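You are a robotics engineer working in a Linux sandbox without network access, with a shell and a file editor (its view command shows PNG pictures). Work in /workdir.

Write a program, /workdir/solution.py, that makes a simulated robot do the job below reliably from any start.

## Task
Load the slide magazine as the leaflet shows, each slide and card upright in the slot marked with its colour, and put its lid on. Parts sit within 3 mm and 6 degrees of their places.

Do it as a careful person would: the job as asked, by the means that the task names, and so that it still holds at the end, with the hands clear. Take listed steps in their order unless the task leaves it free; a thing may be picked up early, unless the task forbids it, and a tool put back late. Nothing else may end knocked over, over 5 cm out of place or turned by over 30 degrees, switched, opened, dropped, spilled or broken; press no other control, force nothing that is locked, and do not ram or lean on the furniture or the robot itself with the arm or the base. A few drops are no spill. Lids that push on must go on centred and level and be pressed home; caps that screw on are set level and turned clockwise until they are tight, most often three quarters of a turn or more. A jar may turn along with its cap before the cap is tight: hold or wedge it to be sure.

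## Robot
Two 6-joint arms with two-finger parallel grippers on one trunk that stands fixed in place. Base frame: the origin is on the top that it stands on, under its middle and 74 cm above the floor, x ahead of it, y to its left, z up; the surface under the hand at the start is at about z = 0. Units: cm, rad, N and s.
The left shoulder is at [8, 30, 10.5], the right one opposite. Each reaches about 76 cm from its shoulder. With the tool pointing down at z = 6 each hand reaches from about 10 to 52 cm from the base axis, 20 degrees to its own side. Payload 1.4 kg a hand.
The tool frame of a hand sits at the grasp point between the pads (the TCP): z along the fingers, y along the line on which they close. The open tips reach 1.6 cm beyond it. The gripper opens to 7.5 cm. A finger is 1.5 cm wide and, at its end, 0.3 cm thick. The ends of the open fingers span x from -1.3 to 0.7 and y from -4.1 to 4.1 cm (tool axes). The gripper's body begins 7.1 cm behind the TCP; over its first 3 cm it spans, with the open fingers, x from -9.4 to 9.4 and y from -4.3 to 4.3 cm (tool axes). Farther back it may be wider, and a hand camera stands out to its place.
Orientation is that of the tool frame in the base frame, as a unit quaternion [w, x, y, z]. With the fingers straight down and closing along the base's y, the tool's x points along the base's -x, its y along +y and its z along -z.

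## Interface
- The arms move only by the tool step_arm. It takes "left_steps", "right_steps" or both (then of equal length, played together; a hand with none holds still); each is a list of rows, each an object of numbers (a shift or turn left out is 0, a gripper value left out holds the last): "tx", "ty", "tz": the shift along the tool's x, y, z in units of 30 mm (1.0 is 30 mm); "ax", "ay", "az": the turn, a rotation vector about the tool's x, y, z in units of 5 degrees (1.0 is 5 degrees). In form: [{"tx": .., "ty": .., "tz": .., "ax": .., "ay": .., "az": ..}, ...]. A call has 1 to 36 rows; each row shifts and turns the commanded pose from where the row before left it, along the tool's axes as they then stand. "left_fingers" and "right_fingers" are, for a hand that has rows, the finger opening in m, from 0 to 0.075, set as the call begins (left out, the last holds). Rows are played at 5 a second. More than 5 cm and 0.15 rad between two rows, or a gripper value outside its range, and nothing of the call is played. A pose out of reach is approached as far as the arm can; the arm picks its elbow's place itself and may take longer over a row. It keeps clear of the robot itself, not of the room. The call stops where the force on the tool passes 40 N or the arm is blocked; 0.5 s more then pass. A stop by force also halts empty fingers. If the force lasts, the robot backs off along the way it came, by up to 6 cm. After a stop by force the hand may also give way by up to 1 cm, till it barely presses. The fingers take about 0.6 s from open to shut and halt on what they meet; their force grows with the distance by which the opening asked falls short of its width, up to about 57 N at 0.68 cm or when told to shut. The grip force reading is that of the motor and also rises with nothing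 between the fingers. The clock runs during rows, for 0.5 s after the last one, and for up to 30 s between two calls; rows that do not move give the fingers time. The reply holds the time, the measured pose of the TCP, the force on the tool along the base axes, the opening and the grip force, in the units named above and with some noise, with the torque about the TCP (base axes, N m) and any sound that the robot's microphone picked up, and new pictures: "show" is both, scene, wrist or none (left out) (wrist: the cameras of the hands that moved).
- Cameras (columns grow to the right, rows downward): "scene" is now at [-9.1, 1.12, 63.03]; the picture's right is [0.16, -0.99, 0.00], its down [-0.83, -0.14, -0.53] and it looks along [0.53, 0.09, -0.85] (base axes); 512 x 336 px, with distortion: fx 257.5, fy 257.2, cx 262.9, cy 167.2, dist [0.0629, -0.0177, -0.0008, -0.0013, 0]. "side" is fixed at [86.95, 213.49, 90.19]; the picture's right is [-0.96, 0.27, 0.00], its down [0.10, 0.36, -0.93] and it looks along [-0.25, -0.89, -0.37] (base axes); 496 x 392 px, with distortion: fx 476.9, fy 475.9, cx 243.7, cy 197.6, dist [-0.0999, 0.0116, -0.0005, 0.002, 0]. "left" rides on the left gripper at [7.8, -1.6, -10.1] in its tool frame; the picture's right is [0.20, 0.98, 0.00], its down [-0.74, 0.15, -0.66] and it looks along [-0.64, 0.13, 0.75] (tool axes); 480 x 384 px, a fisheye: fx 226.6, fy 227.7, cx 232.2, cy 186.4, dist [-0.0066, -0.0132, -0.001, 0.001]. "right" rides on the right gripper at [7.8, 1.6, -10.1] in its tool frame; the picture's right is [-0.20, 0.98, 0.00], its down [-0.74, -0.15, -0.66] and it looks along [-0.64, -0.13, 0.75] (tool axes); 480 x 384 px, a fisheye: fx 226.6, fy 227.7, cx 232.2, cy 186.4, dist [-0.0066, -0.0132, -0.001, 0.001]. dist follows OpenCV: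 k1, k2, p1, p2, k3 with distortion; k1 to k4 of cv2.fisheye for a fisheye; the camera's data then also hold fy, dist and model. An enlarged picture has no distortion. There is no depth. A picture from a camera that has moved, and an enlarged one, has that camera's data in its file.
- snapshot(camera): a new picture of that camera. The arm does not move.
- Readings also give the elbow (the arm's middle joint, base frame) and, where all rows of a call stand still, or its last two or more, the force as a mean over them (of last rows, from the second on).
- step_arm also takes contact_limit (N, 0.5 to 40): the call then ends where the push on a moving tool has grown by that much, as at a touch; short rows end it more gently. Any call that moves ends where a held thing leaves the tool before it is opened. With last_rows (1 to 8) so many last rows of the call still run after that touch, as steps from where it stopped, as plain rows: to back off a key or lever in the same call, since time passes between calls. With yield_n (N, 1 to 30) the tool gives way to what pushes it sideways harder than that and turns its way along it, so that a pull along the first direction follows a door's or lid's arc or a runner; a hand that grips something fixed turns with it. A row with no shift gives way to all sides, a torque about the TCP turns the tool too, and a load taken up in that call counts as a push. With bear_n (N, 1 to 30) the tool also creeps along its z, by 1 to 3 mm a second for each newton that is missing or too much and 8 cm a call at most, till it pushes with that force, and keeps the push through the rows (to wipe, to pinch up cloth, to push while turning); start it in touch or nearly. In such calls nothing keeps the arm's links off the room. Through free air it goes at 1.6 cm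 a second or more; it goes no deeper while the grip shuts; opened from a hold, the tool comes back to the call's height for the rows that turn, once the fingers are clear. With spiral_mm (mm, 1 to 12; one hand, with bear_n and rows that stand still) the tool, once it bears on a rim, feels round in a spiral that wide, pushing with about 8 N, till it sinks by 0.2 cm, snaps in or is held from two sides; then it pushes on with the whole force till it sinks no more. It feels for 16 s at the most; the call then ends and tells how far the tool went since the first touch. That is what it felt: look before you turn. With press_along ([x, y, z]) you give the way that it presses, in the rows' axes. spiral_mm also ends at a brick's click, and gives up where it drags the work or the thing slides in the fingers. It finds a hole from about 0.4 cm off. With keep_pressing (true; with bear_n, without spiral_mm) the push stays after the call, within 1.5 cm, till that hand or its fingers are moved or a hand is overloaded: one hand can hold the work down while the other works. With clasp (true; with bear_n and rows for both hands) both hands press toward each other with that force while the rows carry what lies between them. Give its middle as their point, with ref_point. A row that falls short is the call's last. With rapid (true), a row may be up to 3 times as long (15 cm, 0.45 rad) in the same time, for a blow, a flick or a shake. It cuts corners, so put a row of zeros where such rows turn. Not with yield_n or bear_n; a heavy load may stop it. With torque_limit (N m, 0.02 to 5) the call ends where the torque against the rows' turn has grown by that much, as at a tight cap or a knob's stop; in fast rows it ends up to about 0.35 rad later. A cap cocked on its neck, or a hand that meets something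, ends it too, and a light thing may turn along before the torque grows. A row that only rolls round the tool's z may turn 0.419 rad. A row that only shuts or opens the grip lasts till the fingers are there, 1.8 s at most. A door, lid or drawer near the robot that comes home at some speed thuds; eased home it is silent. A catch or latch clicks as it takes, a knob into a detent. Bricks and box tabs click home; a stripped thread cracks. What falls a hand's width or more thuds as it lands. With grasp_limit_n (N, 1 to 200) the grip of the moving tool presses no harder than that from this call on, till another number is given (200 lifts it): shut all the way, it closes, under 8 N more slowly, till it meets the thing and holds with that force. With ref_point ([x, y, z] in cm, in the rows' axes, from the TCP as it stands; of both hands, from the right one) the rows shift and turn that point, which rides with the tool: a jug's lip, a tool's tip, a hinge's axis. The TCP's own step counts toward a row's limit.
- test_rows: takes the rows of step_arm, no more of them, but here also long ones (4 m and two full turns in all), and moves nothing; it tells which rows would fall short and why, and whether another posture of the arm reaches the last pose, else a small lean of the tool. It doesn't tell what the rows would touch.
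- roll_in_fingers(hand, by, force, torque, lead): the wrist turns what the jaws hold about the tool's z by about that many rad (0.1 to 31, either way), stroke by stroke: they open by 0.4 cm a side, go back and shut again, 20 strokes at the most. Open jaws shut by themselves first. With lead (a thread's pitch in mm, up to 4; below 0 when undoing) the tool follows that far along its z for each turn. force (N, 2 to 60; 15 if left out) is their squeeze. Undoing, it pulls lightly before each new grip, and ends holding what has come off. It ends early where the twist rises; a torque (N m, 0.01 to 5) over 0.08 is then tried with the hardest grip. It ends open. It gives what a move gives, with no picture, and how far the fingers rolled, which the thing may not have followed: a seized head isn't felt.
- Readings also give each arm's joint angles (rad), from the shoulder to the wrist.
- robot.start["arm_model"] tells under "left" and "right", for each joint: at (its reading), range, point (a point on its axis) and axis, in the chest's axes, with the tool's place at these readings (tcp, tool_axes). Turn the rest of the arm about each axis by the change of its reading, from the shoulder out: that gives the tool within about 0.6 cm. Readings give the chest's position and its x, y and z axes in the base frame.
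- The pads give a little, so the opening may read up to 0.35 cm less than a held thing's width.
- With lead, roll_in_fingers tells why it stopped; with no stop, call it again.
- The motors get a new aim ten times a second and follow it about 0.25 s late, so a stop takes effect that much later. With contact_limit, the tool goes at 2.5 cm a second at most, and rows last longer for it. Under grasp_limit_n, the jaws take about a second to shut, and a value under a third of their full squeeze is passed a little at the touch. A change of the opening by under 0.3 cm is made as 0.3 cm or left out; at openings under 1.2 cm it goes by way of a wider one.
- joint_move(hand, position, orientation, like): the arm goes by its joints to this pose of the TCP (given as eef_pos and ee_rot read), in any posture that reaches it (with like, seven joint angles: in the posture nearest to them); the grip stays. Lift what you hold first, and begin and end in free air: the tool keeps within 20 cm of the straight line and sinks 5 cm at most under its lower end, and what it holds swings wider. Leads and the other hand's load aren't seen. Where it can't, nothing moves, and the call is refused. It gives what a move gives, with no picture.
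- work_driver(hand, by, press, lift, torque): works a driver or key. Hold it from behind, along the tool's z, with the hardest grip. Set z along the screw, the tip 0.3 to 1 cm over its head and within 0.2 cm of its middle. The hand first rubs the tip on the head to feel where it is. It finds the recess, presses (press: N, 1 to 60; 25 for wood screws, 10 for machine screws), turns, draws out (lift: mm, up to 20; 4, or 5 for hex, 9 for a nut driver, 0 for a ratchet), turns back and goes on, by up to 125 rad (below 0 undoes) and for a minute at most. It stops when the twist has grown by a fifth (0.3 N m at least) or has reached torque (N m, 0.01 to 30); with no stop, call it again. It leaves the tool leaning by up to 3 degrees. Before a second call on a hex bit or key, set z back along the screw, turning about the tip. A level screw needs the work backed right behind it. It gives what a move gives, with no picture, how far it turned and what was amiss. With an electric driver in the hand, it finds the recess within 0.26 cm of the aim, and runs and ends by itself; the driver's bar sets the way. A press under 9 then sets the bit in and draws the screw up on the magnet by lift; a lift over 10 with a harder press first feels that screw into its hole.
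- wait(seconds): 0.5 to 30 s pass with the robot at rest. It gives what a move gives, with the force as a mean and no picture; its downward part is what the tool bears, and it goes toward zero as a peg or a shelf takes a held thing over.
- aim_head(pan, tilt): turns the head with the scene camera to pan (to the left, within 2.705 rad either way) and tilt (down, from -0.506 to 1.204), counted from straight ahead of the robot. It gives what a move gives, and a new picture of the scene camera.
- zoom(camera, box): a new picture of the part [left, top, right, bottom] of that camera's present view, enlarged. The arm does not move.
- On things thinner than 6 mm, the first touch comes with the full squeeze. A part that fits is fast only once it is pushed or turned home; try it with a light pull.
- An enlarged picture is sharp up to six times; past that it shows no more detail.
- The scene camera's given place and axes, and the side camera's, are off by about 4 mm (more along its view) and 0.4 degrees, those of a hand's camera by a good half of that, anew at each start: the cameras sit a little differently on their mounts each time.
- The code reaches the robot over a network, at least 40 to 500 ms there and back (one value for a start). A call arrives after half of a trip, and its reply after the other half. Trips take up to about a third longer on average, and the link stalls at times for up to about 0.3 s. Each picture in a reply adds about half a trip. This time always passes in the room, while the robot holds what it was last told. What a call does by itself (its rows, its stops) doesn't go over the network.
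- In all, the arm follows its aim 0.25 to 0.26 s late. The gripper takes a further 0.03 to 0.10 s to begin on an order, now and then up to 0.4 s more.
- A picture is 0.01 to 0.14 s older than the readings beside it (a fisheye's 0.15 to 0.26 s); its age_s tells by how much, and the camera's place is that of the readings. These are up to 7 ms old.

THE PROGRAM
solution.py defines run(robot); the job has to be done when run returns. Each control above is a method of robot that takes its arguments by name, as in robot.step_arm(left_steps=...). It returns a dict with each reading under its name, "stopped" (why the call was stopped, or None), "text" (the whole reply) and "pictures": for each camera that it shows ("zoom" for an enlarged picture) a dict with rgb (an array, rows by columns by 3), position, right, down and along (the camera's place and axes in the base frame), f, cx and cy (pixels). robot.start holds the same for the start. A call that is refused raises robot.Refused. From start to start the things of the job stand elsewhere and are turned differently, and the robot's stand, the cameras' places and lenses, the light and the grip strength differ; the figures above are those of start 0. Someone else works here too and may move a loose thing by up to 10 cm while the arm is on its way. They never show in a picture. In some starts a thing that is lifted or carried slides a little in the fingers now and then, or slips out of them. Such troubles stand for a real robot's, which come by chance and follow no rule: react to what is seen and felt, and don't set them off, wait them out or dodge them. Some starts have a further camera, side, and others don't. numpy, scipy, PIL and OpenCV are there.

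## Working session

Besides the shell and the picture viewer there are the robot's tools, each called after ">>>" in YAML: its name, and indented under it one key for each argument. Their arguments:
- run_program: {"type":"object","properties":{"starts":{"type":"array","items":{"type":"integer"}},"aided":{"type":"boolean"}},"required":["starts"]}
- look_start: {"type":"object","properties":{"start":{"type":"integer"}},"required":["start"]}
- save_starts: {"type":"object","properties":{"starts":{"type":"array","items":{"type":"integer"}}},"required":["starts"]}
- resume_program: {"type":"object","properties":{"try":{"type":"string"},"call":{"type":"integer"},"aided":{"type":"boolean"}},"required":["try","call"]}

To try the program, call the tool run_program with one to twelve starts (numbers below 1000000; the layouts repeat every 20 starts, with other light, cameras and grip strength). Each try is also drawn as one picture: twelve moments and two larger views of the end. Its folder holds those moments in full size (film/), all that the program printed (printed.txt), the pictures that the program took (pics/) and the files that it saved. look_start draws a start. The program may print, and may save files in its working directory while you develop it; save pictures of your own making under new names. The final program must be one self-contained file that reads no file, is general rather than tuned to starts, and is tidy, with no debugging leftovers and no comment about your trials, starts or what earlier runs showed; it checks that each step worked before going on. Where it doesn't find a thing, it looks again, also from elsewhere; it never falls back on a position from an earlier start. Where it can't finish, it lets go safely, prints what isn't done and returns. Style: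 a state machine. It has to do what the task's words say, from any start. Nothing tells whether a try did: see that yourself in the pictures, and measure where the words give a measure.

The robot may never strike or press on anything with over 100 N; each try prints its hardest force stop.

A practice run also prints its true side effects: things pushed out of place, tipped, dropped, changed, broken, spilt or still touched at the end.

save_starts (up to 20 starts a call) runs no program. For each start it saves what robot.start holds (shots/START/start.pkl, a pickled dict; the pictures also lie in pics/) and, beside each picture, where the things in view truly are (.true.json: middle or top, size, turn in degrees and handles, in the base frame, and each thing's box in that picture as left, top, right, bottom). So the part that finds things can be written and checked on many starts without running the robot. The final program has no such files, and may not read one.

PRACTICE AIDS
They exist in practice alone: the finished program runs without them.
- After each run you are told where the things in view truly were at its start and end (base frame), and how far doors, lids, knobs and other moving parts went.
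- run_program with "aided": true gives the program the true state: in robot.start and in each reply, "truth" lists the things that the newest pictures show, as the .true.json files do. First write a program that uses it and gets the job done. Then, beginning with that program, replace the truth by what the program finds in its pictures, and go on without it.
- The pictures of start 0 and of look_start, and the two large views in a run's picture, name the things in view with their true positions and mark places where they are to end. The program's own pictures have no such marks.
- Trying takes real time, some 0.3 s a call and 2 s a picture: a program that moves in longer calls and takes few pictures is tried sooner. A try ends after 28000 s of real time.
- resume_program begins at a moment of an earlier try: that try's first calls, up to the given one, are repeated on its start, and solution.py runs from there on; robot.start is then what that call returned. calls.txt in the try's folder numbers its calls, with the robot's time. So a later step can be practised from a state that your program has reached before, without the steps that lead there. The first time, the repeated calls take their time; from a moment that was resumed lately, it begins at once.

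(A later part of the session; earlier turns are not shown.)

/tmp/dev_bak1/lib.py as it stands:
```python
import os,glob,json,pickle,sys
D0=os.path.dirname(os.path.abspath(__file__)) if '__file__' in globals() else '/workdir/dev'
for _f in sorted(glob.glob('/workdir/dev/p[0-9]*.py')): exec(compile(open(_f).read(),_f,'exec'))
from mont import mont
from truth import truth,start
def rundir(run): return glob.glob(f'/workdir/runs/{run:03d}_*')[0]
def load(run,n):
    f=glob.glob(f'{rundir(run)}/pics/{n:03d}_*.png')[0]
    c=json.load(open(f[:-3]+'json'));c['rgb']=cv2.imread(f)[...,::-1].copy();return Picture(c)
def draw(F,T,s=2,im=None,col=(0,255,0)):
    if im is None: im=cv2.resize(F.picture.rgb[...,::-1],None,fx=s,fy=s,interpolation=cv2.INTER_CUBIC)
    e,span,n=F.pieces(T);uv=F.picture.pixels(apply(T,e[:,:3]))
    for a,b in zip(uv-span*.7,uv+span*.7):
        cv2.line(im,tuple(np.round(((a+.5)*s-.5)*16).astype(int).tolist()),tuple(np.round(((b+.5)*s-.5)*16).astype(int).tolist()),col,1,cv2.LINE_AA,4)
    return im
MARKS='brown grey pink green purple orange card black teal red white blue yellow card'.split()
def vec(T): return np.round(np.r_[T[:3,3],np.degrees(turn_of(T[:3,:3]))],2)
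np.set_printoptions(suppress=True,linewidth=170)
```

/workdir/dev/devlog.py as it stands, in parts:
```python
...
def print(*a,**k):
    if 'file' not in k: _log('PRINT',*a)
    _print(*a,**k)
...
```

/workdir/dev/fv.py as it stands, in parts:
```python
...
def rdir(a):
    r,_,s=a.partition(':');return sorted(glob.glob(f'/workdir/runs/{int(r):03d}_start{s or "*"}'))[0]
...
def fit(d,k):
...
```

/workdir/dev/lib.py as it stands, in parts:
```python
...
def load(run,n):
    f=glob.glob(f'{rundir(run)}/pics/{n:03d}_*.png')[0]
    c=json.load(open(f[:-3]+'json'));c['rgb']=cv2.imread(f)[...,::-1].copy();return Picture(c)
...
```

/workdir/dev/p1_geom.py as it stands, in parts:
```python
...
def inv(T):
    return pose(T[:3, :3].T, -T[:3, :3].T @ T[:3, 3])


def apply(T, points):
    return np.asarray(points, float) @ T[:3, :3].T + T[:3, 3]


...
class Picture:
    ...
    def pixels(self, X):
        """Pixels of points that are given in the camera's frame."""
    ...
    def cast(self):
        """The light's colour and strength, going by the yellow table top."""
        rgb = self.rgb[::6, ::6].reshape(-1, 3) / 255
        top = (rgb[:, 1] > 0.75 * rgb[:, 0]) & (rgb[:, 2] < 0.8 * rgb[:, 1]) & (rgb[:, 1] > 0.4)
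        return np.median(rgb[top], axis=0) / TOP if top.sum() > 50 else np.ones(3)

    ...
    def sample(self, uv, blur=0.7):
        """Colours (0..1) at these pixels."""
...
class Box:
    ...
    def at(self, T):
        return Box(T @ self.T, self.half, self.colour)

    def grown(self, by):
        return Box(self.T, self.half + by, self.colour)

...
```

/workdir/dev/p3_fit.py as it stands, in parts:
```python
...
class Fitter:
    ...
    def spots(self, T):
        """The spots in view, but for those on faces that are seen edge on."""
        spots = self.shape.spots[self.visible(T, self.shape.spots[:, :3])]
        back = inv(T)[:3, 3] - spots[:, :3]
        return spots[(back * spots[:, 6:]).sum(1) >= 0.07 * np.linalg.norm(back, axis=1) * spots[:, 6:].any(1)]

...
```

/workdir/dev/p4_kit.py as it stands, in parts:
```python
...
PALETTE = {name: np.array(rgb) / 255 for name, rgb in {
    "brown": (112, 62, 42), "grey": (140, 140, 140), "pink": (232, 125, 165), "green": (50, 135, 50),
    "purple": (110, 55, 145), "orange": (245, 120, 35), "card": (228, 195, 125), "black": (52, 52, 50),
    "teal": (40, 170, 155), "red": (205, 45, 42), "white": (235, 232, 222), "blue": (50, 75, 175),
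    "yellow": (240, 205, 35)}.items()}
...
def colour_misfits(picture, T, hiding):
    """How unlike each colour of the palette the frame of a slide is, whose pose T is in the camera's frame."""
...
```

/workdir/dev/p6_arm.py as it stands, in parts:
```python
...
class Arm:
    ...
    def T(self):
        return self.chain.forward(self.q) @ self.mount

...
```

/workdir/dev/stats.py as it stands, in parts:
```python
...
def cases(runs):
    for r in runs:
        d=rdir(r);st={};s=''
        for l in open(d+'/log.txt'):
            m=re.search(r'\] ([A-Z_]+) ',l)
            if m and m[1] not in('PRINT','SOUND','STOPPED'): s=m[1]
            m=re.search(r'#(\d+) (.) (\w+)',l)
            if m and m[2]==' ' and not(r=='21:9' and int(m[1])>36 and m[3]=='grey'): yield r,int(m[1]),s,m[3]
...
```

```bash
cd /workdir/dev; cp -r /workdir/dev /tmp/dev_bak4; cat devlog.py; echo ------; cat mock.py; echo ------; cat lib.py; echo ------; cat fv.py; echo -----; cat cp.py; echo; echo -----; cat sm.py; echo ----; cat ed.py; cat b.sh; ls; nproc
```

```text
# ---- dev logging
import time, pickle as _pickle, os as _os, traceback as _tb, io as _io
np.set_printoptions(suppress=True,linewidth=170)
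_D=dict(n=0,clock=0,truth=None,fits=[],k=0)
def _log(*a):
    with open('log.txt','a') as f: print(f"[{_D['n']} {_D['clock']:.0f}s]",*a,file=f)
def _vec(T): return np.round(np.r_[T[:3,3],np.degrees(turn_of(T[:3,:3]))],2)
def _mr(v): return np.round(np.array(v)*1000).astype(int)
class _Rec:
    def __init__(s,robot): s._r=robot;s.start=robot.start;s.Refused=robot.Refused
    def __getattr__(s,name):
        f=getattr(s._r,name)
        def call(**kw):
            try: r=f(**kw)
            except s.Refused as e: _log('REFUSED',name,e);raise
            _D['n']+=1;_D['clock']=r.get('clock',_D['clock'])
            if r.get('truth'): _D['truth']=r['truth']
            if r.get('stopped'): _log('STOPPED',name,r['stopped'])
            t=[l for l in (r.get('text') or '').split('\n') if 'sound' in l or 'heard' in l]
            if t: _log('SOUND',t)
            _D['last']=r
            return r
        return call
class _P(_pickle.Pickler):
    def persistent_id(s,o):
        if isinstance(o,_Rec): return 'robot'
        if isinstance(o,type) and globals().get(o.__name__) is o and o.__module__==Job.__module__: return o.__name__
class _U(_pickle.Unpickler):
    def persistent_load(s,k): return _D['robot'] if k=='robot' else globals()[k]
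def _dump(o,f):
    def red(x): return (_new,(type(x),),x.__dict__)
    with open(f,'wb') as h: _P(h).dump(o)
_print=print
def print(*a,**k):
    if 'file' not in k: _log('PRINT',*a)
    _print(*a,**k)
_see=Cell.see;_find=Fitter.find
def _s(self,viewer,picture,thing,*a,**kw):
    _D['ctx']=(self,viewer,thing)
    try: return _see(self,viewer,picture,thing,*a,**kw)
    finally: _D['ctx']=None
Cell.see=_s
def _f(F,S,*a,**kw):
    t=time.process_time();m=_find(F,S,*a,**kw)
    if not _D.get('ctx'): return m
    self,viewer,thing=_D['ctx'];_D['k']+=1;w='W' if getattr(F,'used',0) else ' ';F.used=1;d=untwist(inv(F.T)@m.T)
    _log(f"  #{_D['k']} {w} {thing.name:8s} s={m.score:.2f} c={m.colour:.2f} n={F.pieces(m.T)[0][:,12].sum():.0f} d={_vec(inv(F.T)@m.T)} sd={np.round(np.sqrt(np.diag(S))[:3],2)} x2={d@np.linalg.solve(S,d):.0f}")
    _os.makedirs('fits',exist_ok=True);kids=self.outline(thing)[1][1:]
    np.savez(f"fits/{_D['k']:04d}",n=_D['n'],name=thing.name,T=F.T,S=S,fit=m.T,score=m.score,eye=viewer.eye,held=thing.holder is viewer,
        kids=[o.name for o in kids],kidT=[o.local for o in kids],hide=np.array([np.r_[b.T.ravel(),b.half] for b in F.hiding]))
    return m
Fitter.find=_f
_nudge=Arm.nudge
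def _n(self,T,point,*a,**kw):
    e=lambda:np.round(np.r_[apply(self.T,point)-apply(T,point),np.degrees(turn_of(self.T[:3,:3]@T[:3,:3].T))],2)
    b,q,l=e(),self.read,self.aim-self.read;r=_nudge(self,T,point,*a,**kw)
    _log('    nudge',b,'->',e(),_mr(self.read-q),'lag',_mr(l),_mr(self.aim-self.read),self.reply.get(self.hand+'_ft_force'));return r
Arm.nudge=_n
_pic=Arm.picture
def _p(self,*a):
    T=self.T;r=_pic(self,*a);d=self.T[:3,3]-T[:3,3]
    if np.abs(d).max()>.12: _log('    creep',np.round(d,2))
    return r
Arm.picture=_p
_dip=Arm.dip
def _d(self,point,down):
    j=_D['job'];p=j.plan;e=lambda:np.round(np.r_[p.offset(),_vec(inv(p.placing()@p.part.local)@p.part.T)[3:]],2)
    b,q,l=e(),self.read,self.aim-self.read;r=_dip(self,point,down)
    _log(f'    dip {down:.2f}',b,'->',e(),_mr(self.read-q),'lag',_mr(l),_mr(self.aim-self.read),_mr(self.lag[:,1]),self.reply.get(self.hand+'_ft_force'));return r
Arm.dip=_d
def _state(name):
    f=getattr(Job,name)
    def g(self,*a,**kw):
        p=self.plan;info=''
        if p:
            info=f'{p.arm.hand} {p.part.name} op={p.arm.opening}'
            if name=='approach': info+=f' grip={_vec(p.grip.T)} cost={p.cost:.2f} q={np.round(p.arm.solve(p.taking())[0],2)}'
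            if p.part.holder is p.arm or p.part.holder is p.base: info+=f' off={_vec(inv((p.base.T if p.base else np.eye(4))@p.seat)@p.part.T)}'
        if name=='choose' and p and p.part.status=='done': info+=' DONE'
        _log(name.upper(),info)
        if name=='choose' and _D.get('save',True):
            for o in [self.head.wide,self.overview]+[a.wide for a in self.arms]: o.blurs={}
            for a_ in self.arms: a_.reply={k:v for k,v in a_.reply.items() if k!='pictures'}
            _os.makedirs('cp',exist_ok=True);_dump(self,f"cp/{_D['n']}.pkl")
        if name in _HOOKS: 
            r=_HOOKS[name](self)
            if r is not None: return r or None
        return f(self,*a,**kw)
    setattr(Job,name,g)
_HOOKS={};_RESUME=None
for _s in STATES if 'STATES' in globals() else 'survey choose tune approach grasp carry align insert release recover relocate inspect search press finish tap regrasp set_down give_up'.split():
    if hasattr(Job,_s): _state(_s)
def run(robot):
    r=_D['robot']=_Rec(robot);t=time.process_time()
    try:
        if _RESUME:
            job=_U(open(_RESUME,'rb')).load();_D['n']=int(_RESUME.split('/')[-1][:-4]);Job.start=lambda self:self.choose
        else: job=Job(r)
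        _D['job']=job;job.run()
    except Exception: _log(_tb.format_exc());print(_tb.format_exc()[-600:])
    _log('TRUTH',_D['truth'])
    _log('END cpu',time.process_time()-t)
_route=Cell.route
def _r(self,arm,goal,opening):
    t=time.process_time();p=_route(self,arm,goal,opening);t=time.process_time()-t
    _log(f'    route {t:.1f}s len {np.linalg.norm(np.diff(p,axis=0),axis=1).sum():.2f}/{np.linalg.norm(p[0]-p[-1]):.2f} floor {self.clearance(arm,p,floor=CRUISE,opening=opening)[[0,-1]].round(1)} {self.clearance(arm,p,floor=CRUISE,opening=opening).min():.1f} things {self.clearance(arm,p,self.things,opening=opening).min():.1f}')
    return p
Cell.route=_r
------
import sys,os
from lib import *
import reach
from mock0 import Mock
def prepare(n,G):
    """perfect perception"""
    racks,sl,mag,lid=reach.layout(n)
    def see(self,viewer,picture,thing,least,doubt=None): return True
    G['Cell'].see=see
    G['Arm'].find_fingers=lambda s:None
    def survey(c):
        S=np.eye(6)*1e-6;B=c.belief;g=lambda k:G[k]
        for a in c.arms: c.park(a)
        P=c.overview=c.head.wide;sh=g('leaflet_shape')()
        ms=[Fitter(P,sh,inv(P.T)@T).find(spread_of([1.5,1.5,.4],[.4,.4,6]),1,1000) for T in sweep(P,P.T,sh,lambda x:np.ones(len(x)),3,0)]
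        c.leaflet=g('Thing')(B,'leaflet',sh,levelled(P.T@max(ms,key=lambda m:m.score+m.colour).T),S)
        c.magazine=g('Thing')(B,'magazine',g('magazine_shape')(),mag,S);c.lid=g('Lid')(B,'lid',g('lid_shape')(),lid,S)
        R={k:g('Thing')(B,'rack',g('rack_shape')(),T,S) for k,T in racks.items()}
        s=[g('Slide')(B,k,inv(racks[reach.SEAT[m][0]])@sl[m],S,R[reach.SEAT[m][0]]) for k,m in enumerate(reach.RORDER)]
        c.things=[c.magazine,c.lid,*R.values(),*s];c.parts=s+[c.lid];return c.choose
    G['Job'].survey=survey
    G['Arm'].push=lambda *a:None
if __name__=='__main__':
    n=int(sys.argv[1]);G={'__name__':'sol'};exec(compile(open('../solution.py').read(),'solution.py','exec'),G);prepare(n,G)
    os.makedirs('/tmp/mock',exist_ok=True);os.chdir('/tmp/mock');open('log.txt','w')
    class M(Mock):
        def step_arm(s,**k):
            for h in s.C:
                if h+'_fingers' in k: s.o[h]=k[h+'_fingers']*100 or G['_D']['job'].plan.grip.width-.07
            return super().step_arm(**k)
    G['run'](M(n))
------
import os,glob,json,pickle,sys,time
D0=os.path.dirname(os.path.abspath(__file__)) if '__file__' in globals() else '/workdir/dev'
for _f in sorted(glob.glob('/workdir/dev/p[0-9]*.py')): exec(compile(open(_f).read(),_f,'exec'))
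from mont import mont
from truth import truth,start
def rundir(run): return glob.glob(f'/workdir/runs/{run:03d}_*')[0]
def load(run,n):
    f=glob.glob(f'{rundir(run)}/pics/{n:03d}_*.png')[0]
    c=json.load(open(f[:-3]+'json'));c['rgb']=cv2.imread(f)[...,::-1].copy();return Picture(c)
def draw(F,T,s=2,im=None,col=(0,255,0)):
    if im is None: im=cv2.resize(F.picture.rgb[...,::-1],None,fx=s,fy=s,interpolation=cv2.INTER_CUBIC)
    e,span,n=F.pieces(T);uv=F.picture.pixels(apply(T,e[:,:3]))
    for a,b in zip(uv-span*.7,uv+span*.7):
        cv2.line(im,tuple(np.round(((a+.5)*s-.5)*16).astype(int).tolist()),tuple(np.round(((b+.5)*s-.5)*16).astype(int).tolist()),col,1,cv2.LINE_AA,4)
    return im
MARKS='brown grey pink green purple orange card black teal red white blue yellow card'.split()
def vec(T): return np.round(np.r_[T[:3,3],np.degrees(turn_of(T[:3,:3]))],2)
np.set_printoptions(suppress=True,linewidth=170)
------
"""fv.py run[:start] cols scale fit numbers -> v/a.png"""
from lib import *
def rdir(a):
    r,_,s=a.partition(':');return sorted(glob.glob(f'/workdir/runs/{int(r):03d}_start{s or "*"}'))[0]
def pic(d,n):
    calls=[int(l.split()[0]) for l in open(d+'/calls.txt') if l.split()[-1] in('zoom','snapshot','aim_head')]
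    fs=sorted((f for f in glob.glob(f'{d}/pics/*.png') if '/000_' not in f),key=lambda f:int(os.path.basename(f).split('_')[0]))
    f=fs[calls.index(n)-len(calls)]
    c=json.load(open(f[:-3]+'json'));c['rgb']=cv2.imread(f)[...,::-1].copy();return Picture(c)
def shape_of(n): return {'magazine':magazine_shape,'rack':rack_shape,'lid':lid_shape}.get(n,lambda:slide_shape(n))()
def fit(d,k):
    z=dict(np.load(f'{d}/fits/{k:04d}.npz'));z['name']=str(z['name']);z['pic']=pic(d,int(z['n']))
    hide=[Box(h[:16].reshape(4,4),h[16:]) for h in z['hide']];shape=shape_of(z['name']);kids=list(zip(z.get('kids',[]),z.get('kidT',[])))
    if z['name']=='rack' and 'kids' not in z:
        from reach import SEAT
        rk='A' if (z['eye']@z['T'])[0,3]>40 else 'B';keep=[]
        for b in hide:
            L=inv(z['T'])@b.T
            if abs(b.half[1]-.13)<.01 and abs(abs(L[1,3])-3.3)<.5 and abs(L[0,3])<14:
                if b.half[0]>2: kids+=[(n.rstrip('AB'),shift(x,3.3 if u else -3.3,4.5 if u else 3.3)) for n,(r,x,u) in SEAT.items() if r==rk and abs(x-L[0,3])<1 and u==(L[1,3]>0)]
            else: keep.append(b)
        hide=keep
    if kids: shape=loaded(shape,[(str(n),T) for n,T in kids])
    z['F']=Fitter(z['pic'],shape,z['T'],hide);return z
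if __name__=='__main__':
    d=rdir(sys.argv[1]);ims=[];s=float(sys.argv[3])
    for a in sys.argv[4:]:
        z=fit(d,int(a.rstrip('r')));im=cv2.resize(z['pic'].rgb[...,::-1],None,fx=s,fy=s,interpolation=cv2.INTER_CUBIC if s>1 else cv2.INTER_AREA)
        if os.environ.get('REFIT'): m=z['F'].find(z['S']);z['fit'],z['score']=m.T,m.score
        if a[-1]!='r': draw(z['F'],z['T'],s,im,(0,0,255));draw(z['F'],z['fit'],s,im)
        ims.append(cv2.putText(im,f"{a} {z['name']} {z['score']:.2f}",(3,16),0,.5,(255,0,255),2))
    mont(ims,int(sys.argv[2]),'/workdir/v/a.png')
-----
"""load a checkpoint"""
from lib import *
class U(pickle.Unpickler):
    def persistent_load(s,k): return None if k=='robot' else globals()[k]
def cp(run,start,n): return U(open(f'/workdir/runs/{run:03d}_start{start}/cp/{n}.pkl','rb')).load()

-----
"""sm.py run: summary of each start's log"""
import sys,glob,re
for d in sorted(glob.glob(f'/workdir/runs/{int(sys.argv[1]):03d}_start{sys.argv[2] if len(sys.argv)>2 else "*"}')):
    L=open(d+'/log.txt').read().split('\n');out=[];prev=None;state='';cur=''
    for l in L:
        m=re.match(r'\[(\d+) (\d+)s\] (.*)',l)
        if not m: 
            if l.strip(): out.append(l[:100])
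            continue
        n,t=int(m[1]),m[3]
        w=t.split()[0]
        if w.isupper() and w not in('PRINT','STOPPED','SOUND','REFUSED','END','TRUTH'): state=w
        if w=='APPROACH': out.append(f"|{n}:{t.split()[1][0]}-{t.split()[2][:3]}")
        elif w=='INSERT': out.append('i')
        elif w in('SET_DOWN','TAP','RECOVER'): out.append(w.lower())
        elif w in('PRINT','STOPPED','SOUND','REFUSED','END'): out.append(f'<{n} {t[:90]}>')
        elif w=='CHOOSE' and 'DONE' in t:
            v=[float(x) for x in re.search(r'off=\[(.*?)\]',t)[1].split()]
            if abs(v[2])>.2 or abs(v[1])>.2: out.append(f'(END {v})')
        f=re.match(r'\s+#(\d+) (W| ) (\w+)\s+s=(\S+) c=(\S+) n=\S+ d=\[(.*?)\]',t)
        if f:
            s,c,dv=float(f[4]),float(f[5]),[float(x) for x in f[6].split()]
            if f[2]=='W':
                if s+c>prev[0]+prev[1]+.07 and (max(abs(x) for x in dv[:3])>.3 or max(abs(x) for x in dv[3:])>3): out.append(f'{{{state[:3].lower()} #{f[1]} {f[3][:3]} {prev[0]:.2f}>{s:.2f} {[round(x,1) for x in dv]}}}')
                elif s<.45: out.append(f'{{{state[:3].lower()} #{f[1]} {f[3][:3]} low {s}}}')
            elif s<.35: out.append(f'{{#{f[1]} {f[3][:3]} {s}}}')
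            prev=(s,c)
    print(d.split('/')[-1],' '.join(out))
----
def sub(p,*pairs):
    s=open(p).read()
    for a,b in pairs:
        assert s.count(a)==1,(p,a,s.count(a));s=s.replace(a,b)
    open(p,'w').write(s)
def cut(p,a,b,new):
    s=open(p).read();i=s.index(a);j=s.index(b,i) if b else len(s);open(p,'w').write(s[:i]+new+s[j:])
#!/bin/bash
cd /workdir/dev; cat p[0-9]*.py devlog.py "$@" > ../solution.py
b.sh
c1.py
c2.py
c3.py
c4.py
c5.py
cal.pkl
cal2.pkl
calib.py
cp.py
dbg1.py
devlog.py
e1.py
e2.py
e3.py
e4.py
e5.py
e6.py
e7.py
e8.py
ed.py
f1.py
fv.py
held.py
k1.py
k2.py
k3.py
k4.py
k5.py
k6.py
kin0.py
lib.py
m1.py
m2.py
m3.py
m4.py
mT.pkl
magT.pkl
mock.py
mock0.py
mont.py
neg.py
old_p3.txt
old_p4.txt
old_p9.txt
out.pkl
p0_head.py
p1_geom.py
p2_kin.py
p3_fit.py
p4_kit.py
p5_belief.py
p6_arm.py
p7_cell.py
p8_plan.py
p9_job.py
pl.py
pv.py
reach.py
reach2.py
rf.py
same.py
sh.py
sharp.py
shots.pkl
slips.py
sm.py
stats.py
sv.py
t.py
t1.py
t2.py
t3.py
truth.py
util.py
wides.py
x1.py
2
```

```bash
cd /workdir; ls runs; cat dev/sv.py; cat dev/stats.py; cat dev/reach.py; sed -n 1,60p runs/024_start1002/log.txt | cut -c1-220
```

```text
002_start0
003_start0
004_start0
005_start0
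005_start7
006_start8
007_start8
008_start8
009_start8
010_start8
011_start8
012_start13
012_start17
012_start2
012_start4
012_start9
013_start8
014_start8
015_start2
015_start8
016_start8
017_start13
017_start4
017_start8
018_start13
018_start4
018_start8
019_start13
020_start2
020_start8
021_start13
021_start17
021_start2
021_start4
021_start9
022_start0
022_start1
022_start13
022_start3
022_start5
022_start9
023_start106
023_start207
023_start25
023_start310
023_start411
023_start512
023_start614
023_start715
023_start816
023_start918
024_start1002
024_start1104
024_start1208
024_start1317
024_start1427
024_start1510
024_start1615
024_start1700
"""offline survey cases: first head view of each recorded run"""
from fv import *
from cp import U
def cases(runs=(21,22,23)):
    for r in runs:
        for d in sorted(glob.glob(f'/workdir/runs/{r:03d}_start*')):
            n=min(int(os.path.basename(f)[:-4]) for f in glob.glob(d+'/cp/*.pkl'))
            try: job=U(open(f'{d}/cp/{n}.pkl','rb')).load()
            except Exception as e: print(d,e);continue
            heads=[int(l.split()[0]) for l in open(d+'/calls.txt') if l.split()[-1]=='aim_head' and int(l.split()[0])<min(n,30)]
            ps=[]
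            for h in heads:
                p=pic(d,h)
                if not any(apart(p.T,o.T)[1]<.05 for o in ps): ps.append(p)
            yield d,job,ps
def rank(places,T,sym=np.pi):
    for i,P in enumerate(places):
        if np.linalg.norm(P[:2,3]-T[:2,3])<4 and abs(wrap(heading(P)-heading(T),sym))<.6: return i
    return -1
if __name__=='__main__':
    for d,job,ps in cases():
        racks=[t for t in job.things if t.name=='rack'];full=loaded(rack_shape(),[("slide",s) for s in SEATS]);out=[]
        for p in ps:
            L=sweep(p,p.T,lid_shape(),20);M=sweep(p,p.T,magazine_shape(),10);R=sweep(p,p.T,full,10);F=sweep(p,p.T,leaflet_shape(),10,0)
            out.append(dict(lid=rank(L,job.lid.T),mag=rank(M,job.magazine.T),racks=[rank(R,r.T) for r in racks],leaf=rank(F,job.leaflet.T)))
        print(d.split('/')[-1],out,flush=True)
from fv import *
import re
def cases(runs):
    for r in runs:
        d=rdir(r);st={};s=''
        for l in open(d+'/log.txt'):
            m=re.search(r'\] ([A-Z_]+) ',l)
            if m and m[1] not in('PRINT','SOUND','STOPPED'): s=m[1]
            m=re.search(r'#(\d+) (.) (\w+)',l)
            if m and m[2]==' ' and not(r=='21:9' and int(m[1])>36 and m[3]=='grey'): yield r,int(m[1]),s,m[3]
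def one(c):
    r,k,st,name=c;z=fit(rdir(r),k);F=z['F'];kind=name if name in('rack','magazine','lid') else 'slide';out=[]
    if name=='magazine': F.T=F.T@shift(0,0,-.12)
    if st=='INSPECT' and name!='magazine':
        F.T=F.T@shift(0,0,-.12);W=z['S']+ASKEW;m=F.find(W);out.append(((kind,st),m.score,m.colour,r,k))
        if kind=='slide':
            # the same slide a slot nearer to or farther from the label
            for s in(-1,1):
                G=Fitter(F.picture,F.shape,F.T@shift(0,.8*s,0),[b for b in F.hiding if b.distance((F.T@shift(0,.8*s,0))[:3,3])>.1]);m=G.find(W);out.append(((kind,'NEG'),m.score,m.colour,r,k))
    else:
        m=F.refine(F.T,z['S']) if name=='magazine' else F.find(z['S']);out.append(((kind,'held' if z['held'] else st if kind!='magazine' else ''),m.score,m.colour,r,k))
        if name=='rack' and k%3==0:
            for T in(shift(5,0,0),shift(2,4,0)):
                G=Fitter(F.picture,F.shape,F.T@T,F.hiding);m=G.find(z['S']);out.append(((kind,'NEG'),m.score,m.colour,r,k))
    return out
if __name__=='__main__':
    from multiprocessing import Pool
    cs=[c for c in cases(sys.argv[1:]) if c[3]!='magazine' or c[1]%3==0]
    with Pool(2) as p: R=[x for o in p.map(one,cs,8) for x in o]
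    pickle.dump(R,open('/tmp/stat.pkl','wb'))
    for key in sorted({r[0] for r in R}):
        v=np.array([r[1:3] for r in R if r[0]==key]);q=[100,95,80,50] if key[1]=='NEG' else [0,5,20,50];w=sorted((r for r in R if r[0]==key),key=lambda r:(r[1]+r[2])*(-1 if key[1]=='NEG' else 1))[:3]
        print(key,len(v),'s',np.percentile(v[:,0],q).round(2),'c',np.percentile(v[:,1],q).round(2),'sum',np.percentile(v.sum(1),q).round(2),[x[3:] for x in w])
from lib import *
from truth import *
RORDER='brown grey pink green purple orange cardA black teal red white blue yellow cardB'.split()
SEAT=dict(brown=('A',12,0),green=('A',4,0),cardA=('A',-4,0),orange=('A',-12,0),pink=('A',8,1),grey=('A',0,1),red=('A',-8,1),black=('B',-12,0),yellow=('B',-4,0),blue=('B',4,0),cardB=('B',12,0),teal=('B',-8,1),white=('B',0,1),purple=('B',8,1))
def layout(s):
    T={t['name']:t for t in truth(s)}
    P=lambda t,z=0:flat(*t['centre'][:2],np.radians(t['yaw']),z)
    racks=dict(A=P(T['grey slide'])@shift(0,-3.3),B=P(T['white slide'])@shift(0,-3.3))
    sl={n:racks[r]@shift(x,3.3 if b else -3.3,4.5 if b else 3.3) for n,(r,x,b) in SEAT.items()}
    return racks,sl,P(T['slide magazine']),P(T['magazine lid'])
def grasp(th,gx,depth=1.0):
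    R=turn([0,th,0])@np.diag([1.,-1,-1])
    return pose(R,np.array([gx,0,2.5-depth])-R@[0,0,TIP])
def clear(C,q,op,boxes):
    c,r=C.balls(q,C.hand_balls(op))
    d=c[...,2]-r
    d[...,:2]=9
    for b in boxes: d=np.minimum(d,b.distance(c)-r)
    return d.min(-1)
def rng(a,ok):
    return f'{a[ok].min():.0f}..{a[ok].max():.0f}' if ok.any() else '-'
if __name__=='__main__':
  ths=np.arange(-40,91,2.5)
  for s in range(19):
    st=start(s);racks,sl,mag,lid=layout(s)
    Cs={h:Chain(st,h) for h in('left','right')}
    fixed=[Box.spanning([-15,-4.6,0],[15,4.6,2]).at(r) for r in racks.values()]+[Box.spanning([-15,2.3,0],[15,4.3,3.2]).at(r) for r in racks.values()]
    fixed+=[Box.spanning([-3.4,-5.6,0],[3.4,7.2,3.8]).at(mag),Box.spanning([-3.3,-6.4,0],[3.3,6.4,6.5]).at(lid),Box.spanning([-4.5,-4.5,0],[4.5,4.5,6]),Box(pose(turn([0,-.2,0]),(-6,0,30)),[2.5,2.5,31])]
    out=[]
    for k,n in enumerate(ORDER):
        boxes=fixed+[Box(sl[m],[2.5,.15,2.5]) for m in ORDER[k+1:]]
        txt=[];direct=[]
        for h,C in Cs.items():
            pick=np.zeros(len(ths),bool);place=pick.copy()
            G=np.array([grasp(np.radians(t),np.clip(t/30,0,1.5)) for t in ths])
            for F in (np.eye(4),HALF_TURN):
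                for tgt,acc in ((sl[n],pick),(mag@shift(0,6-.8*k,5.2),place)):
                    ok=np.ones(len(ths),bool)
                    for dz in (0,3):
                        q,room=C.inverse(shift(0,0,dz)@tgt@F@G)
                        ok&=(room>0.08)&(clear(C,q,1.5,boxes)>0.3)
                    acc|=ok
            txt.append(h[0]+' pick '+rng(ths,pick)+' place '+rng(ths,place))
            if (pick&place).any(): direct.append(np.abs(ths[pick&place]).min())
        out.append(f'{n}:{min(direct):.0f}' if direct else f'\n     !!{n} {txt}\n')
    print(s,' '.join(out))
[4 4s] SURVEY 
[5 5s]     route 0.0s len 0.99/0.99 floor [ 1.7 11.1] 1.7 things 9.5
[7 11s]     route 0.0s len 1.04/1.04 floor [ 3.1 11.1] 3.1 things 9.2
[20 41s] CHOOSE 
[20 41s] TUNE left brown op=7.49
[20 41s]     route 0.0s len 1.64/1.64 floor [11.   5.2] 5.2 things 10.9
[22 49s]   #1   magazine s=0.86 c=0.96 n=211 d=[ 0.74 -1.02  0.28 -2.8  -1.09  1.15] sd=[1.65 2.18 0.74] x2=2
[22 49s]   #2 W magazine s=0.86 c=0.96 n=211 d=[ 0.74 -1.02  0.28 -2.8  -1.09  1.15] sd=[2.04 2.49 0.74] x2=2
[22 49s]     route 0.0s len 0.25/0.25 floor [5.1 3.7] 3.7 things 7.7
[24 53s]   #3   magazine s=0.82 c=0.92 n=206 d=[-0.01  0.1   0.06  0.17 -0.04 -0.11] sd=[0.18 0.12 0.12] x2=1
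[24 53s]   #4 W magazine s=0.82 c=0.92 n=206 d=[-0.01  0.1   0.06  0.17 -0.04 -0.12] sd=[1.21 1.21 0.12] x2=0
[24 53s] CHOOSE left brown op=2.46
[24 53s] APPROACH left brown op=2.46 grip=[ -0.22   0.     3.04 179.83   0.     7.85] cost=2.49 q=[-1.19 -0.16  2.23  1.16  1.58 -0.11]
[24 53s]     route 0.2s len 1.85/1.84 floor [3.5 0.2] 0.2 things 1.3
[26 59s]   #5   rack     s=0.68 c=0.88 n=136 d=[-1.09  0.54  0.06 -0.51  0.11  1.05] sd=[1.29 1.43 0.14] x2=2
[26 59s]   #6 W rack     s=0.68 c=0.88 n=136 d=[-1.09  0.54  0.05 -0.52  0.08  1.05] sd=[1.76 1.87 0.14] x2=2
[26 59s]   #7   brown    s=0.78 c=0.85 n=29 d=[ 0.    0.1  -0.   -2.12  0.02  0.14] sd=[0.25 0.08 0.06] x2=2
[27 65s] GRASP left brown op=2.46
[28 65s]   #8   rack     s=0.56 c=0.86 n=89 d=[ 0.01 -0.05 -0.   -0.05  0.11 -0.55] sd=[0.12 0.12 0.08] x2=2
[28 65s]   #9 W rack     s=0.55 c=0.86 n=90 d=[ 0.01 -0.04 -0.01 -0.05  0.13 -0.67] sd=[1.21 1.21 0.08] x2=0
[28 65s]   #10   brown    s=0.65 c=0.70 n=29 d=[ 0.01 -0.1  -0.    0.3  -0.1  -0.16] sd=[0.06 0.06 0.05] x2=3
[29 69s]     nudge [ 0.15  0.05 -0.04  0.29  0.35  0.8 ] -> [-0.03 -0.09 -0.04 -0.25  0.37 -0.61] [ -1   0   2   6  -1 -26] lag [ 4  9 15 -8  8  8] [ 4  6  5  9  7 -7] [-0.8, -0.9, 0.0]
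[32 75s]   #11   brown    s=0.86 c=0.90 n=18 d=[ 0.08 -0.03  0.   -0.1  -0.15  0.03] sd=[0.11 0.04 0.11] x2=1
[32 75s]   #12 W brown    s=0.87 c=0.88 n=18 d=[ 0.12 -0.02  0.12 -0.12  0.01  0.08] sd=[0.41 0.04 0.37] x2=0
[32 75s] CARRY left brown op=0.23 off=[-17.12 -16.02   5.61  -2.06   0.57 -33.86]
[32 75s]     route 0.2s len 2.14/1.70 floor [-0.8  0.2] -0.8 things 1.6
[34 81s]   #13   brown    s=0.84 c=0.83 n=18 d=[ 0.   -0.01  0.02  0.03 -0.09  0.02] sd=[0.05 0.03 0.1 ] x2=0
[34 81s]   #14 W brown    s=0.85 c=0.81 n=18 d=[ 0.03 -0.    0.12  0.   -0.04  0.06] sd=[0.4  0.03 0.36] x2=0
[35 81s]   #15   magazine s=0.84 c=0.94 n=198 d=[ 0.05 -0.1   0.01 -0.11 -0.11 -0.01] sd=[0.14 0.15 0.06] x2=1
[35 81s]   #16 W magazine s=0.84 c=0.94 n=198 d=[ 0.05 -0.1   0.01 -0.09 -0.1  -0.02] sd=[1.21 1.21 0.06] x2=0
[35 81s] ALIGN left brown op=0.23 off=[-0.29 -0.51  6.59  0.02  0.29  0.02]
[37 86s]   #17   brown    s=0.84 c=0.84 n=18 d=[ 0.   -0.01  0.01  0.   -0.03 -0.  ] sd=[0.04 0.03 0.1 ] x2=0
[37 86s]   #18 W brown    s=0.85 c=0.84 n=18 d=[ 0.02 -0.    0.08 -0.01  0.04  0.01] sd=[0.4  0.03 0.36] x2=0
[38 86s]   #19   magazine s=0.83 c=0.96 n=187 d=[-0.05  0.03 -0.03  0.02 -0.07 -0.  ] sd=[0.11 0.12 0.04] x2=1
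[38 86s]   #20 W magazine s=0.83 c=0.96 n=187 d=[-0.05  0.03 -0.03  0.01 -0.08  0.  ] sd=[1.2  1.21 0.05] x2=0
[39 90s]     nudge [-0.12 -0.22 -0.06  0.06  0.46 -0.  ] -> [ 0.18 -0.08 -0.13  0.32 -0.22 -0.05] [ -6  -1   3 -14   2  -3] lag [  4   8  14 -14 -12   7] [ -8   7   3  -5  -7 -15] [0.9, -0.7, 1.4]
[40 92s]     nudge [ 0.18 -0.08 -0.13  0.32 -0.22 -0.05] -> [ 0.06  0.03  0.04  0.32 -0.39  0.42] [-6 -9  1  5 -1  2] lag [ -8   7   3  -5  -7 -15] [ -7 -11   2  14  -5  -7] [2.2, -0.4, -0.2]
[40 92s] INSERT left brown op=0.23 off=[-0.02  0.14  2.53  1.71  0.48  0.42]
[41 94s]     dip 0.75 [-0.05  0.22  2.53  1.71  0.48  0.42] -> [-0.07  0.03  1.95  0.03  0.29  0.49] [-1 30 -2  2  1  0] lag [ -7 -11   2  14  -5  -7] [-2 16  4  3 -6 -5] [-15  13] [-0.7, -0.9, 2.2]
[42 97s]     nudge [0.02 0.07 0.5  0.29 0.   0.49] -> [ 0.08  0.03  0.47  0.26 -0.08 -0.25] [  4   4  -2  -2  -1 -11] lag [-2 16  4  3 -6 -5] [  6  30   6 -15  -5  -8] [-2.7, 1.4, 6.1]
[43 99s]     nudge [ 0.08  0.03  0.5   0.26 -0.08 -0.25] -> [-0.03  0.06 -0.02 -0.02  1.12  0.22] [-2 22  1 -3  0  6] lag [  6  30   6 -15  -5  -8] [ 6  9  5 -3 -5 12] [1.1, 1.0, 1.4]
[44 101s]     nudge [-0.03  0.06  0.4  -0.02  1.12  0.22] -> [-0.03  0.06  0.21 -0.15  1.45 -0.13] [ 2 10 -1 -2 -1 -6] lag [ 6  9  5 -3 -5 12] [  8  16   6 -15  -5 -13] [-0.6, 0.2, 0.9]
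[45 101s]   #21   brown    s=0.81 c=0.85 n=11 d=[-0.   -0.01  0.01  0.03 -0.02 -0.02] sd=[0.04 0.03 0.09] x2=0
[45 101s]   #22 W brown    s=0.81 c=0.84 n=11 d=[ 0.03  0.    0.04  0.02 -0.23 -0.  ] sd=[0.4  0.03 0.36] x2=0
[46 101s]   #23   magazine s=0.81 c=0.96 n=185 d=[-0.05 -0.01 -0.01 -0.03 -0.02 -0.08] sd=[0.1  0.11 0.04] x2=0
[46 101s]   #24 W magazine s=0.82 c=0.96 n=185 d=[-0.05 -0.01 -0.01 -0.03 -0.03 -0.09] sd=[1.2  1.2  0.05] x2=0
[46 101s] RELEASE left brown op=0.23 off=[-0.01  0.1   1.24 -1.44  0.06 -0.1 ]
[48 107s] INSPECT left brown op=0.86 off=[0. 0. 0. 0. 0. 0.]
[48 107s]     route 0.0s len 0.13/0.13 floor [1.7 1.5] 1.5 things 2.9
[50 109s]   #25   magazine s=0.83 c=0.85 n=189 d=[ 0.07  0.09  0.02  0.08 -0.02  0.08] sd=[0.12 0.12 0.05] x2=1
[50 109s]   #26 W magazine s=0.83 c=0.85 n=189 d=[ 0.07  0.09  0.02  0.08 -0.03  0.08] sd=[1.21 1.21 0.05] x2=0
[51 109s]   #27   brown    s=0.66 c=0.83 n=20 d=[ 0.03  0.   -0.01  0.02  0.13 -0.05] sd=[0.07 0.06 0.05] x2=0
[51 109s]   #28 W brown    s=0.78 c=0.87 n=20 d=[-0.01 -0.05 -0.17  0.26 -1.18  0.2 ] sd=[0.17 0.21 0.6 ] x2=0
[51 109s] CHOOSE left brown op=0.86 off=[-0.01 -0.05 -0.18  0.23 -1.16  0.15] DONE
[51 109s] APPROACH left grey op=0.86 grip=[  0.34   0.     3.13 178.46   0.   -23.49] cost=0.86 q=[-0.91 -0.    2.01  0.88  1.62  0.18]
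[51 109s]     route 0.9s len 1.46/1.46 floor [1.6 1.6] 1.2 things 2.3
[53 116s]   #29   rack     s=0.72 c=0.74 n=225 d=[-0.08  0.13  0.06  0.36  0.23 -0.2 ] sd=[0.29 0.27 0.12] x2=1
[53 116s]   #30 W rack     s=0.72 c=0.74 n=225 d=[-0.08  0.13  0.06  0.36  0.23 -0.2 ] sd=[1.23 1.23 0.13] x2=1
[53 116s]   #31   grey     s=0.75 c=0.60 n=30 d=[ 0.01 -0.01  0.    0.26  0.05 -0.04] sd=[0.25 0.07 0.05] x2=0
[54 122s] GRASP left grey op=2.46
```

```bash
cd /workdir/dev; cat > col.py <<'EOF'
"""colour evidence in hand pictures of the racks"""
from stats import *
NAMES=list(PALETTE)
def one(c):
    r,k,st,name=c;d=rdir(r);z=fit(d,k);F=z['F'];T=z['fit'];out=[]
    if z['score']<.35: return out
    hide=F.hiding+[b.at(T).grown(-.03) for b in F.shape.boxes]
    for n,L in zip(z['kids'],z['kidT']):
        X=T@L;m=colour_misfits(z['pic'],X,hide)
        if m.any():
            uv=z['pic'].pixels(apply(X,[[0,0,2.5],[0,0,2.4]]))
            out.append((r,k,st,str(n),m,np.linalg.norm(X[:3,3]),z['pic'].f[0],abs(inv(X)[1,3])/np.linalg.norm(X[:3,3]),z['pic'].cast()))
    return out
if __name__=='__main__':
    from multiprocessing import Pool
    runs=[f"{int(d.split('/')[-1][:3])}:{d.split('start')[-1]}" for d in sorted(glob.glob('/workdir/runs/02[34]_*'))]
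    cs=[c for c in cases(runs) if c[3]=='rack']
    t=time.time()
    with Pool(2) as p: R=[x for o in p.map(one,cs,8) for x in o]
    pickle.dump(R,open('/tmp/col.pkl','wb'));print(len(cs),len(R),time.time()-t)
EOF
python3 col.py; cat > col2.py <<'EOF'
from lib import *
R=pickle.load(open('/tmp/col.pkl','rb'));N=list(PALETTE)
R=[r for r in R if r[0]!='24:1002']
for lo,hi in((0,.15),(.15,.3),(.3,1.1)):
  S=[r for r in R if lo<=r[7]<hi];print('facing',lo,hi,len(S))
  for n in N:
    s=[r for r in S if r[3]==n]
    if not s: continue
    mg=np.array([np.delete(r[4],N.index(n)).min()-r[4][N.index(n)] for r in s]);own=np.array([r[4][N.index(n)] for r in s])
    from collections import Counter
    print('  ',n,len(s),'own',np.percentile(own,[50,95]).round(2),'margin',np.percentile(mg,[0,5,50]).round(2),dict(Counter(N[r[4].argmin()] for r in s if N[r[4].argmin()]!=n)))
EOF
python3 col2.py
```

```text
534 1606 10.206604242324829
facing 0 0.15 850
   brown 33 own [0.15 0.31] margin [-0.11 -0.09  0.02] {'black': 4, 'card': 6, 'grey': 2}
   grey 32 own [0.11 0.25] margin [-0.12 -0.11  0.07] {'black': 2, 'white': 2}
   pink 48 own [0.14 0.3 ] margin [-0.12 -0.09  0.18] {'brown': 5, 'white': 3, 'card': 1}
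   green 64 own [0.2  0.43] margin [-0.24 -0.13  0.11] {'black': 9, 'grey': 6, 'white': 1, 'card': 5}
   purple 35 own [0.14 0.28] margin [-0.18 -0.15  0.09] {'black': 17}
   orange 73 own [0.31 0.56] margin [-0.65 -0.48 -0.08] {'brown': 7, 'card': 35, 'black': 1}
   card 177 own [0.11 0.36] margin [-0.3  -0.23  0.27] {'brown': 32, 'black': 4}
   black 33 own [0.07 0.17] margin [-0.09  0.03  0.17] {'grey': 1}
   teal 34 own [0.12 0.19] margin [-0.02  0.05  0.22] {'green': 1}
   red 80 own [0.23 0.57] margin [-0.55 -0.39  0.02] {'black': 2, 'orange': 2, 'card': 19, 'brown': 11, 'white': 1, 'pink': 1, 'grey': 1}
   white 85 own [0.13 0.23] margin [-0.09 -0.06  0.19] {'grey': 13, 'card': 2}
   blue 70 own [0.16 0.4 ] margin [-0.45 -0.2   0.06] {'black': 17, 'grey': 12}
   yellow 86 own [0.07 0.21] margin [-0.04  0.05  0.25] {'card': 1, 'brown': 1}
facing 0.15 0.3 432
   brown 3 own [0.12 0.12] margin [0.07 0.07 0.08] {}
   grey 21 own [0.2  0.26] margin [-0.05 -0.03  0.02] {'black': 1, 'card': 3, 'brown': 1}
   pink 37 own [0.28 0.32] margin [-0.13 -0.11 -0.03] {'brown': 20, 'card': 6}
   green 12 own [0.19 0.23] margin [-0.08 -0.07 -0.02] {'black': 7}
   purple 4 own [0.19 0.21] margin [-0.03 -0.03  0.04] {'grey': 1}
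   orange 33 own [0.22 0.46] margin [-0.4  -0.35  0.02] {'brown': 9, 'black': 4}
   card 98 own [0.19 0.37] margin [-0.33 -0.27 -0.04] {'brown': 45, 'black': 7}
   black 4 own [0.11 0.11] margin [0.1  0.1  0.11] {}
   teal 13 own [0.25 0.41] margin [-0.27 -0.2  -0.04] {'green': 7, 'grey': 3}
   red 44 own [0.18 0.45] margin [-0.38 -0.35  0.06] {'brown': 6, 'black': 4}
   white 37 own [0.2  0.36] margin [-0.32 -0.28  0.01] {'card': 13, 'black': 1}
   blue 73 own [0.25 0.4 ] margin [-0.43 -0.28 -0.08] {'grey': 6, 'black': 50, 'purple': 5}
   yellow 53 own [0.15 0.21] margin [-0.02  0.03  0.09] {'card': 1}
facing 0.3 1.1 274
   grey 5 own [0.19 0.25] margin [-0.17 -0.16 -0.08] {'black': 3}
   pink 8 own [0.2  0.24] margin [-0.04 -0.03  0.04] {'brown': 2}
   green 55 own [0.2  0.25] margin [-0.11 -0.09 -0.04] {'black': 40}
   orange 1 own [0.56 0.56] margin [-0.46 -0.46 -0.46] {'black': 1}
   card 65 own [0.23 0.29] margin [-0.28 -0.19 -0.06] {'brown': 34, 'black': 1, 'yellow': 5}
   black 2 own [0.13 0.14] margin [0.12 0.12 0.13] {}
   teal 21 own [0.25 0.33] margin [-0.19 -0.14 -0.03] {'green': 12, 'black': 5}
   red 48 own [0.15 0.26] margin [-0.4  -0.11  0.03] {'brown': 16, 'black': 2}
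   white 5 own [0.16 0.22] margin [-0.11 -0.1   0.07] {'card': 2}
   blue 34 own [0.27 0.33] margin [-0.19 -0.19 -0.09] {'black': 26}
   yellow 30 own [0.16 0.22] margin [-0.02  0.03  0.07] {'brown': 1}
```

```bash
cd /workdir/dev; cat > col3.py <<'EOF'
"""raw colours of the target slide in hand pictures (top edge, faces) and held"""
from stats import *
def one(c):
    r,k,st,name=c;d=rdir(r);z=fit(d,k);F=z['F'];T=z['fit'];P=z['pic']
    if z['score']<.45: return None
    sp=F.spots(T);got=P.sample(P.pixels(apply(T,sp[:,:3])),.7)
    out={}
    for f in np.unique(sp[:,6:],axis=0):
        m=(sp[:,6:]==f).all(1)
        out[tuple(f.astype(int))]=(np.median(got[m],axis=0),m.sum())
    return r,k,st,name,out,P.cast(),colour_misfits(P,T,F.hiding)
if __name__=='__main__':
    from multiprocessing import Pool
    runs=[f"{int(d.split('/')[-1][:3])}:{d.split('start')[-1]}" for d in sorted(glob.glob('/workdir/runs/02[34]_*'))]
    cs=[c for c in cases(runs) if c[3] in PALETTE and c[2] in('APPROACH','GRASP')]
    with Pool(2) as p: R=[o for o in p.map(one,cs,8) if o]
    pickle.dump(R,open('/tmp/col3.pkl','wb'));print(len(cs),len(R))
EOF
python3 col3.py; cat > col4.py <<'EOF'
from lib import *
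from collections import Counter
R=pickle.load(open('/tmp/col3.pkl','rb'));N=list(PALETTE)
R=[r for r in R if r[0]!='24:1002']
for n in N:
    s=[r for r in R if r[3]==n and r[2]=='APPROACH']
    mg=np.array([np.delete(r[6],N.index(n)).min()-r[6][N.index(n)] for r in s])
    top=np.array([r[4][(0,0,1)][0]/r[5] for r in s if (0,0,1) in r[4]])/PALETTE[n]
    face=np.array([r[4][f][0]/r[5] for r in s for f in((0,1,0),(0,-1,0)) if f in r[4]]).reshape(-1,3)/PALETTE[n]
    print(n,len(s),np.percentile(mg,[0,5,50]).round(2),dict(Counter(N[r[6].argmin()] for r in s if N[r[6].argmin()]!=n)),'top',np.median(top,0).round(2),top.std(0).round(2),'face',len(face),np.median(face,0).round(2) if len(face) else '')
EOF
python3 col4.py; python3 fv.py 24:1104 4 0.8 $(grep -A3 APPROACH /workdir/runs/024_start1104/log.txt | grep -oP '#\d+(?=   rack)' | tr -d '#' | head -12 | sed 's/$/r/')
```

```text
760 753
brown 19 [-0.07 -0.07  0.15] {'card': 4} top [0.92 1.1  1.01] [0.25 0.47 0.61] face 11 [0.7  0.81 0.7 ]
grey 17 [-0.11 -0.09  0.06] {'black': 2, 'white': 1} top [1.08 1.11 1.  ] [0.15 0.16 0.16] face 15 [0.78 0.73 0.55]
pink 17 [-0.11 -0.05  0.2 ] {'white': 2} top [1.07 1.22 1.  ] [0.06 0.19 0.09] face 16 [0.69 0.81 0.52]
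green 17 [0.01 0.08 0.23] {} top [1.52 0.99 1.19] [0.48 0.11 0.35] face 17 [1.06 0.52 0.6 ]
purple 21 [-0.04  0.03  0.21] {'grey': 1} top [0.94 1.01 0.87] [0.1  0.12 0.08] face 16 [0.88 1.06 0.59]
orange 17 [-0.23 -0.19  0.17] {'brown': 1, 'card': 3} top [0.92 1.1  1.68] [0.11 0.15 0.56] face 17 [0.71 0.8  1.17]
card 36 [-0.2  -0.01  0.14] {'black': 2, 'brown': 1} top [0.92 0.91 0.79] [0.13 0.14 0.12] face 34 [0.68 0.65 0.53]
black 17 [0.04 0.1  0.19] {} top [0.97 0.92 0.75] [0.32 0.32 0.29] face 15 [1.24 1.04 0.7 ]
teal 17 [0.24 0.28 0.38] {} top [0.98 1.01 0.94] [0.18 0.06 0.05] face 17 [1.62 0.63 0.53]
red 18 [-0.3  -0.09  0.11] {'brown': 3, 'card': 1} top [1.02 1.76 1.53] [0.1  0.64 0.52] face 17 [0.71 1.45 0.95]
white 17 [-0.08  0.11  0.19] {'card': 1} top [1.05 1.07 0.94] [0.06 0.07 0.08] face 17 [0.75 0.7  0.55]
blue 19 [0.17 0.19 0.22] {} top [0.84 0.86 0.78] [0.07 0.05 0.05] face 19 [1.49 1.05 0.58]
yellow 17 [0.2  0.23 0.28] {} top [0.94 0.91 0.65] [0.03 0.04 0.08] face 17 [0.74 0.67 1.  ]
```

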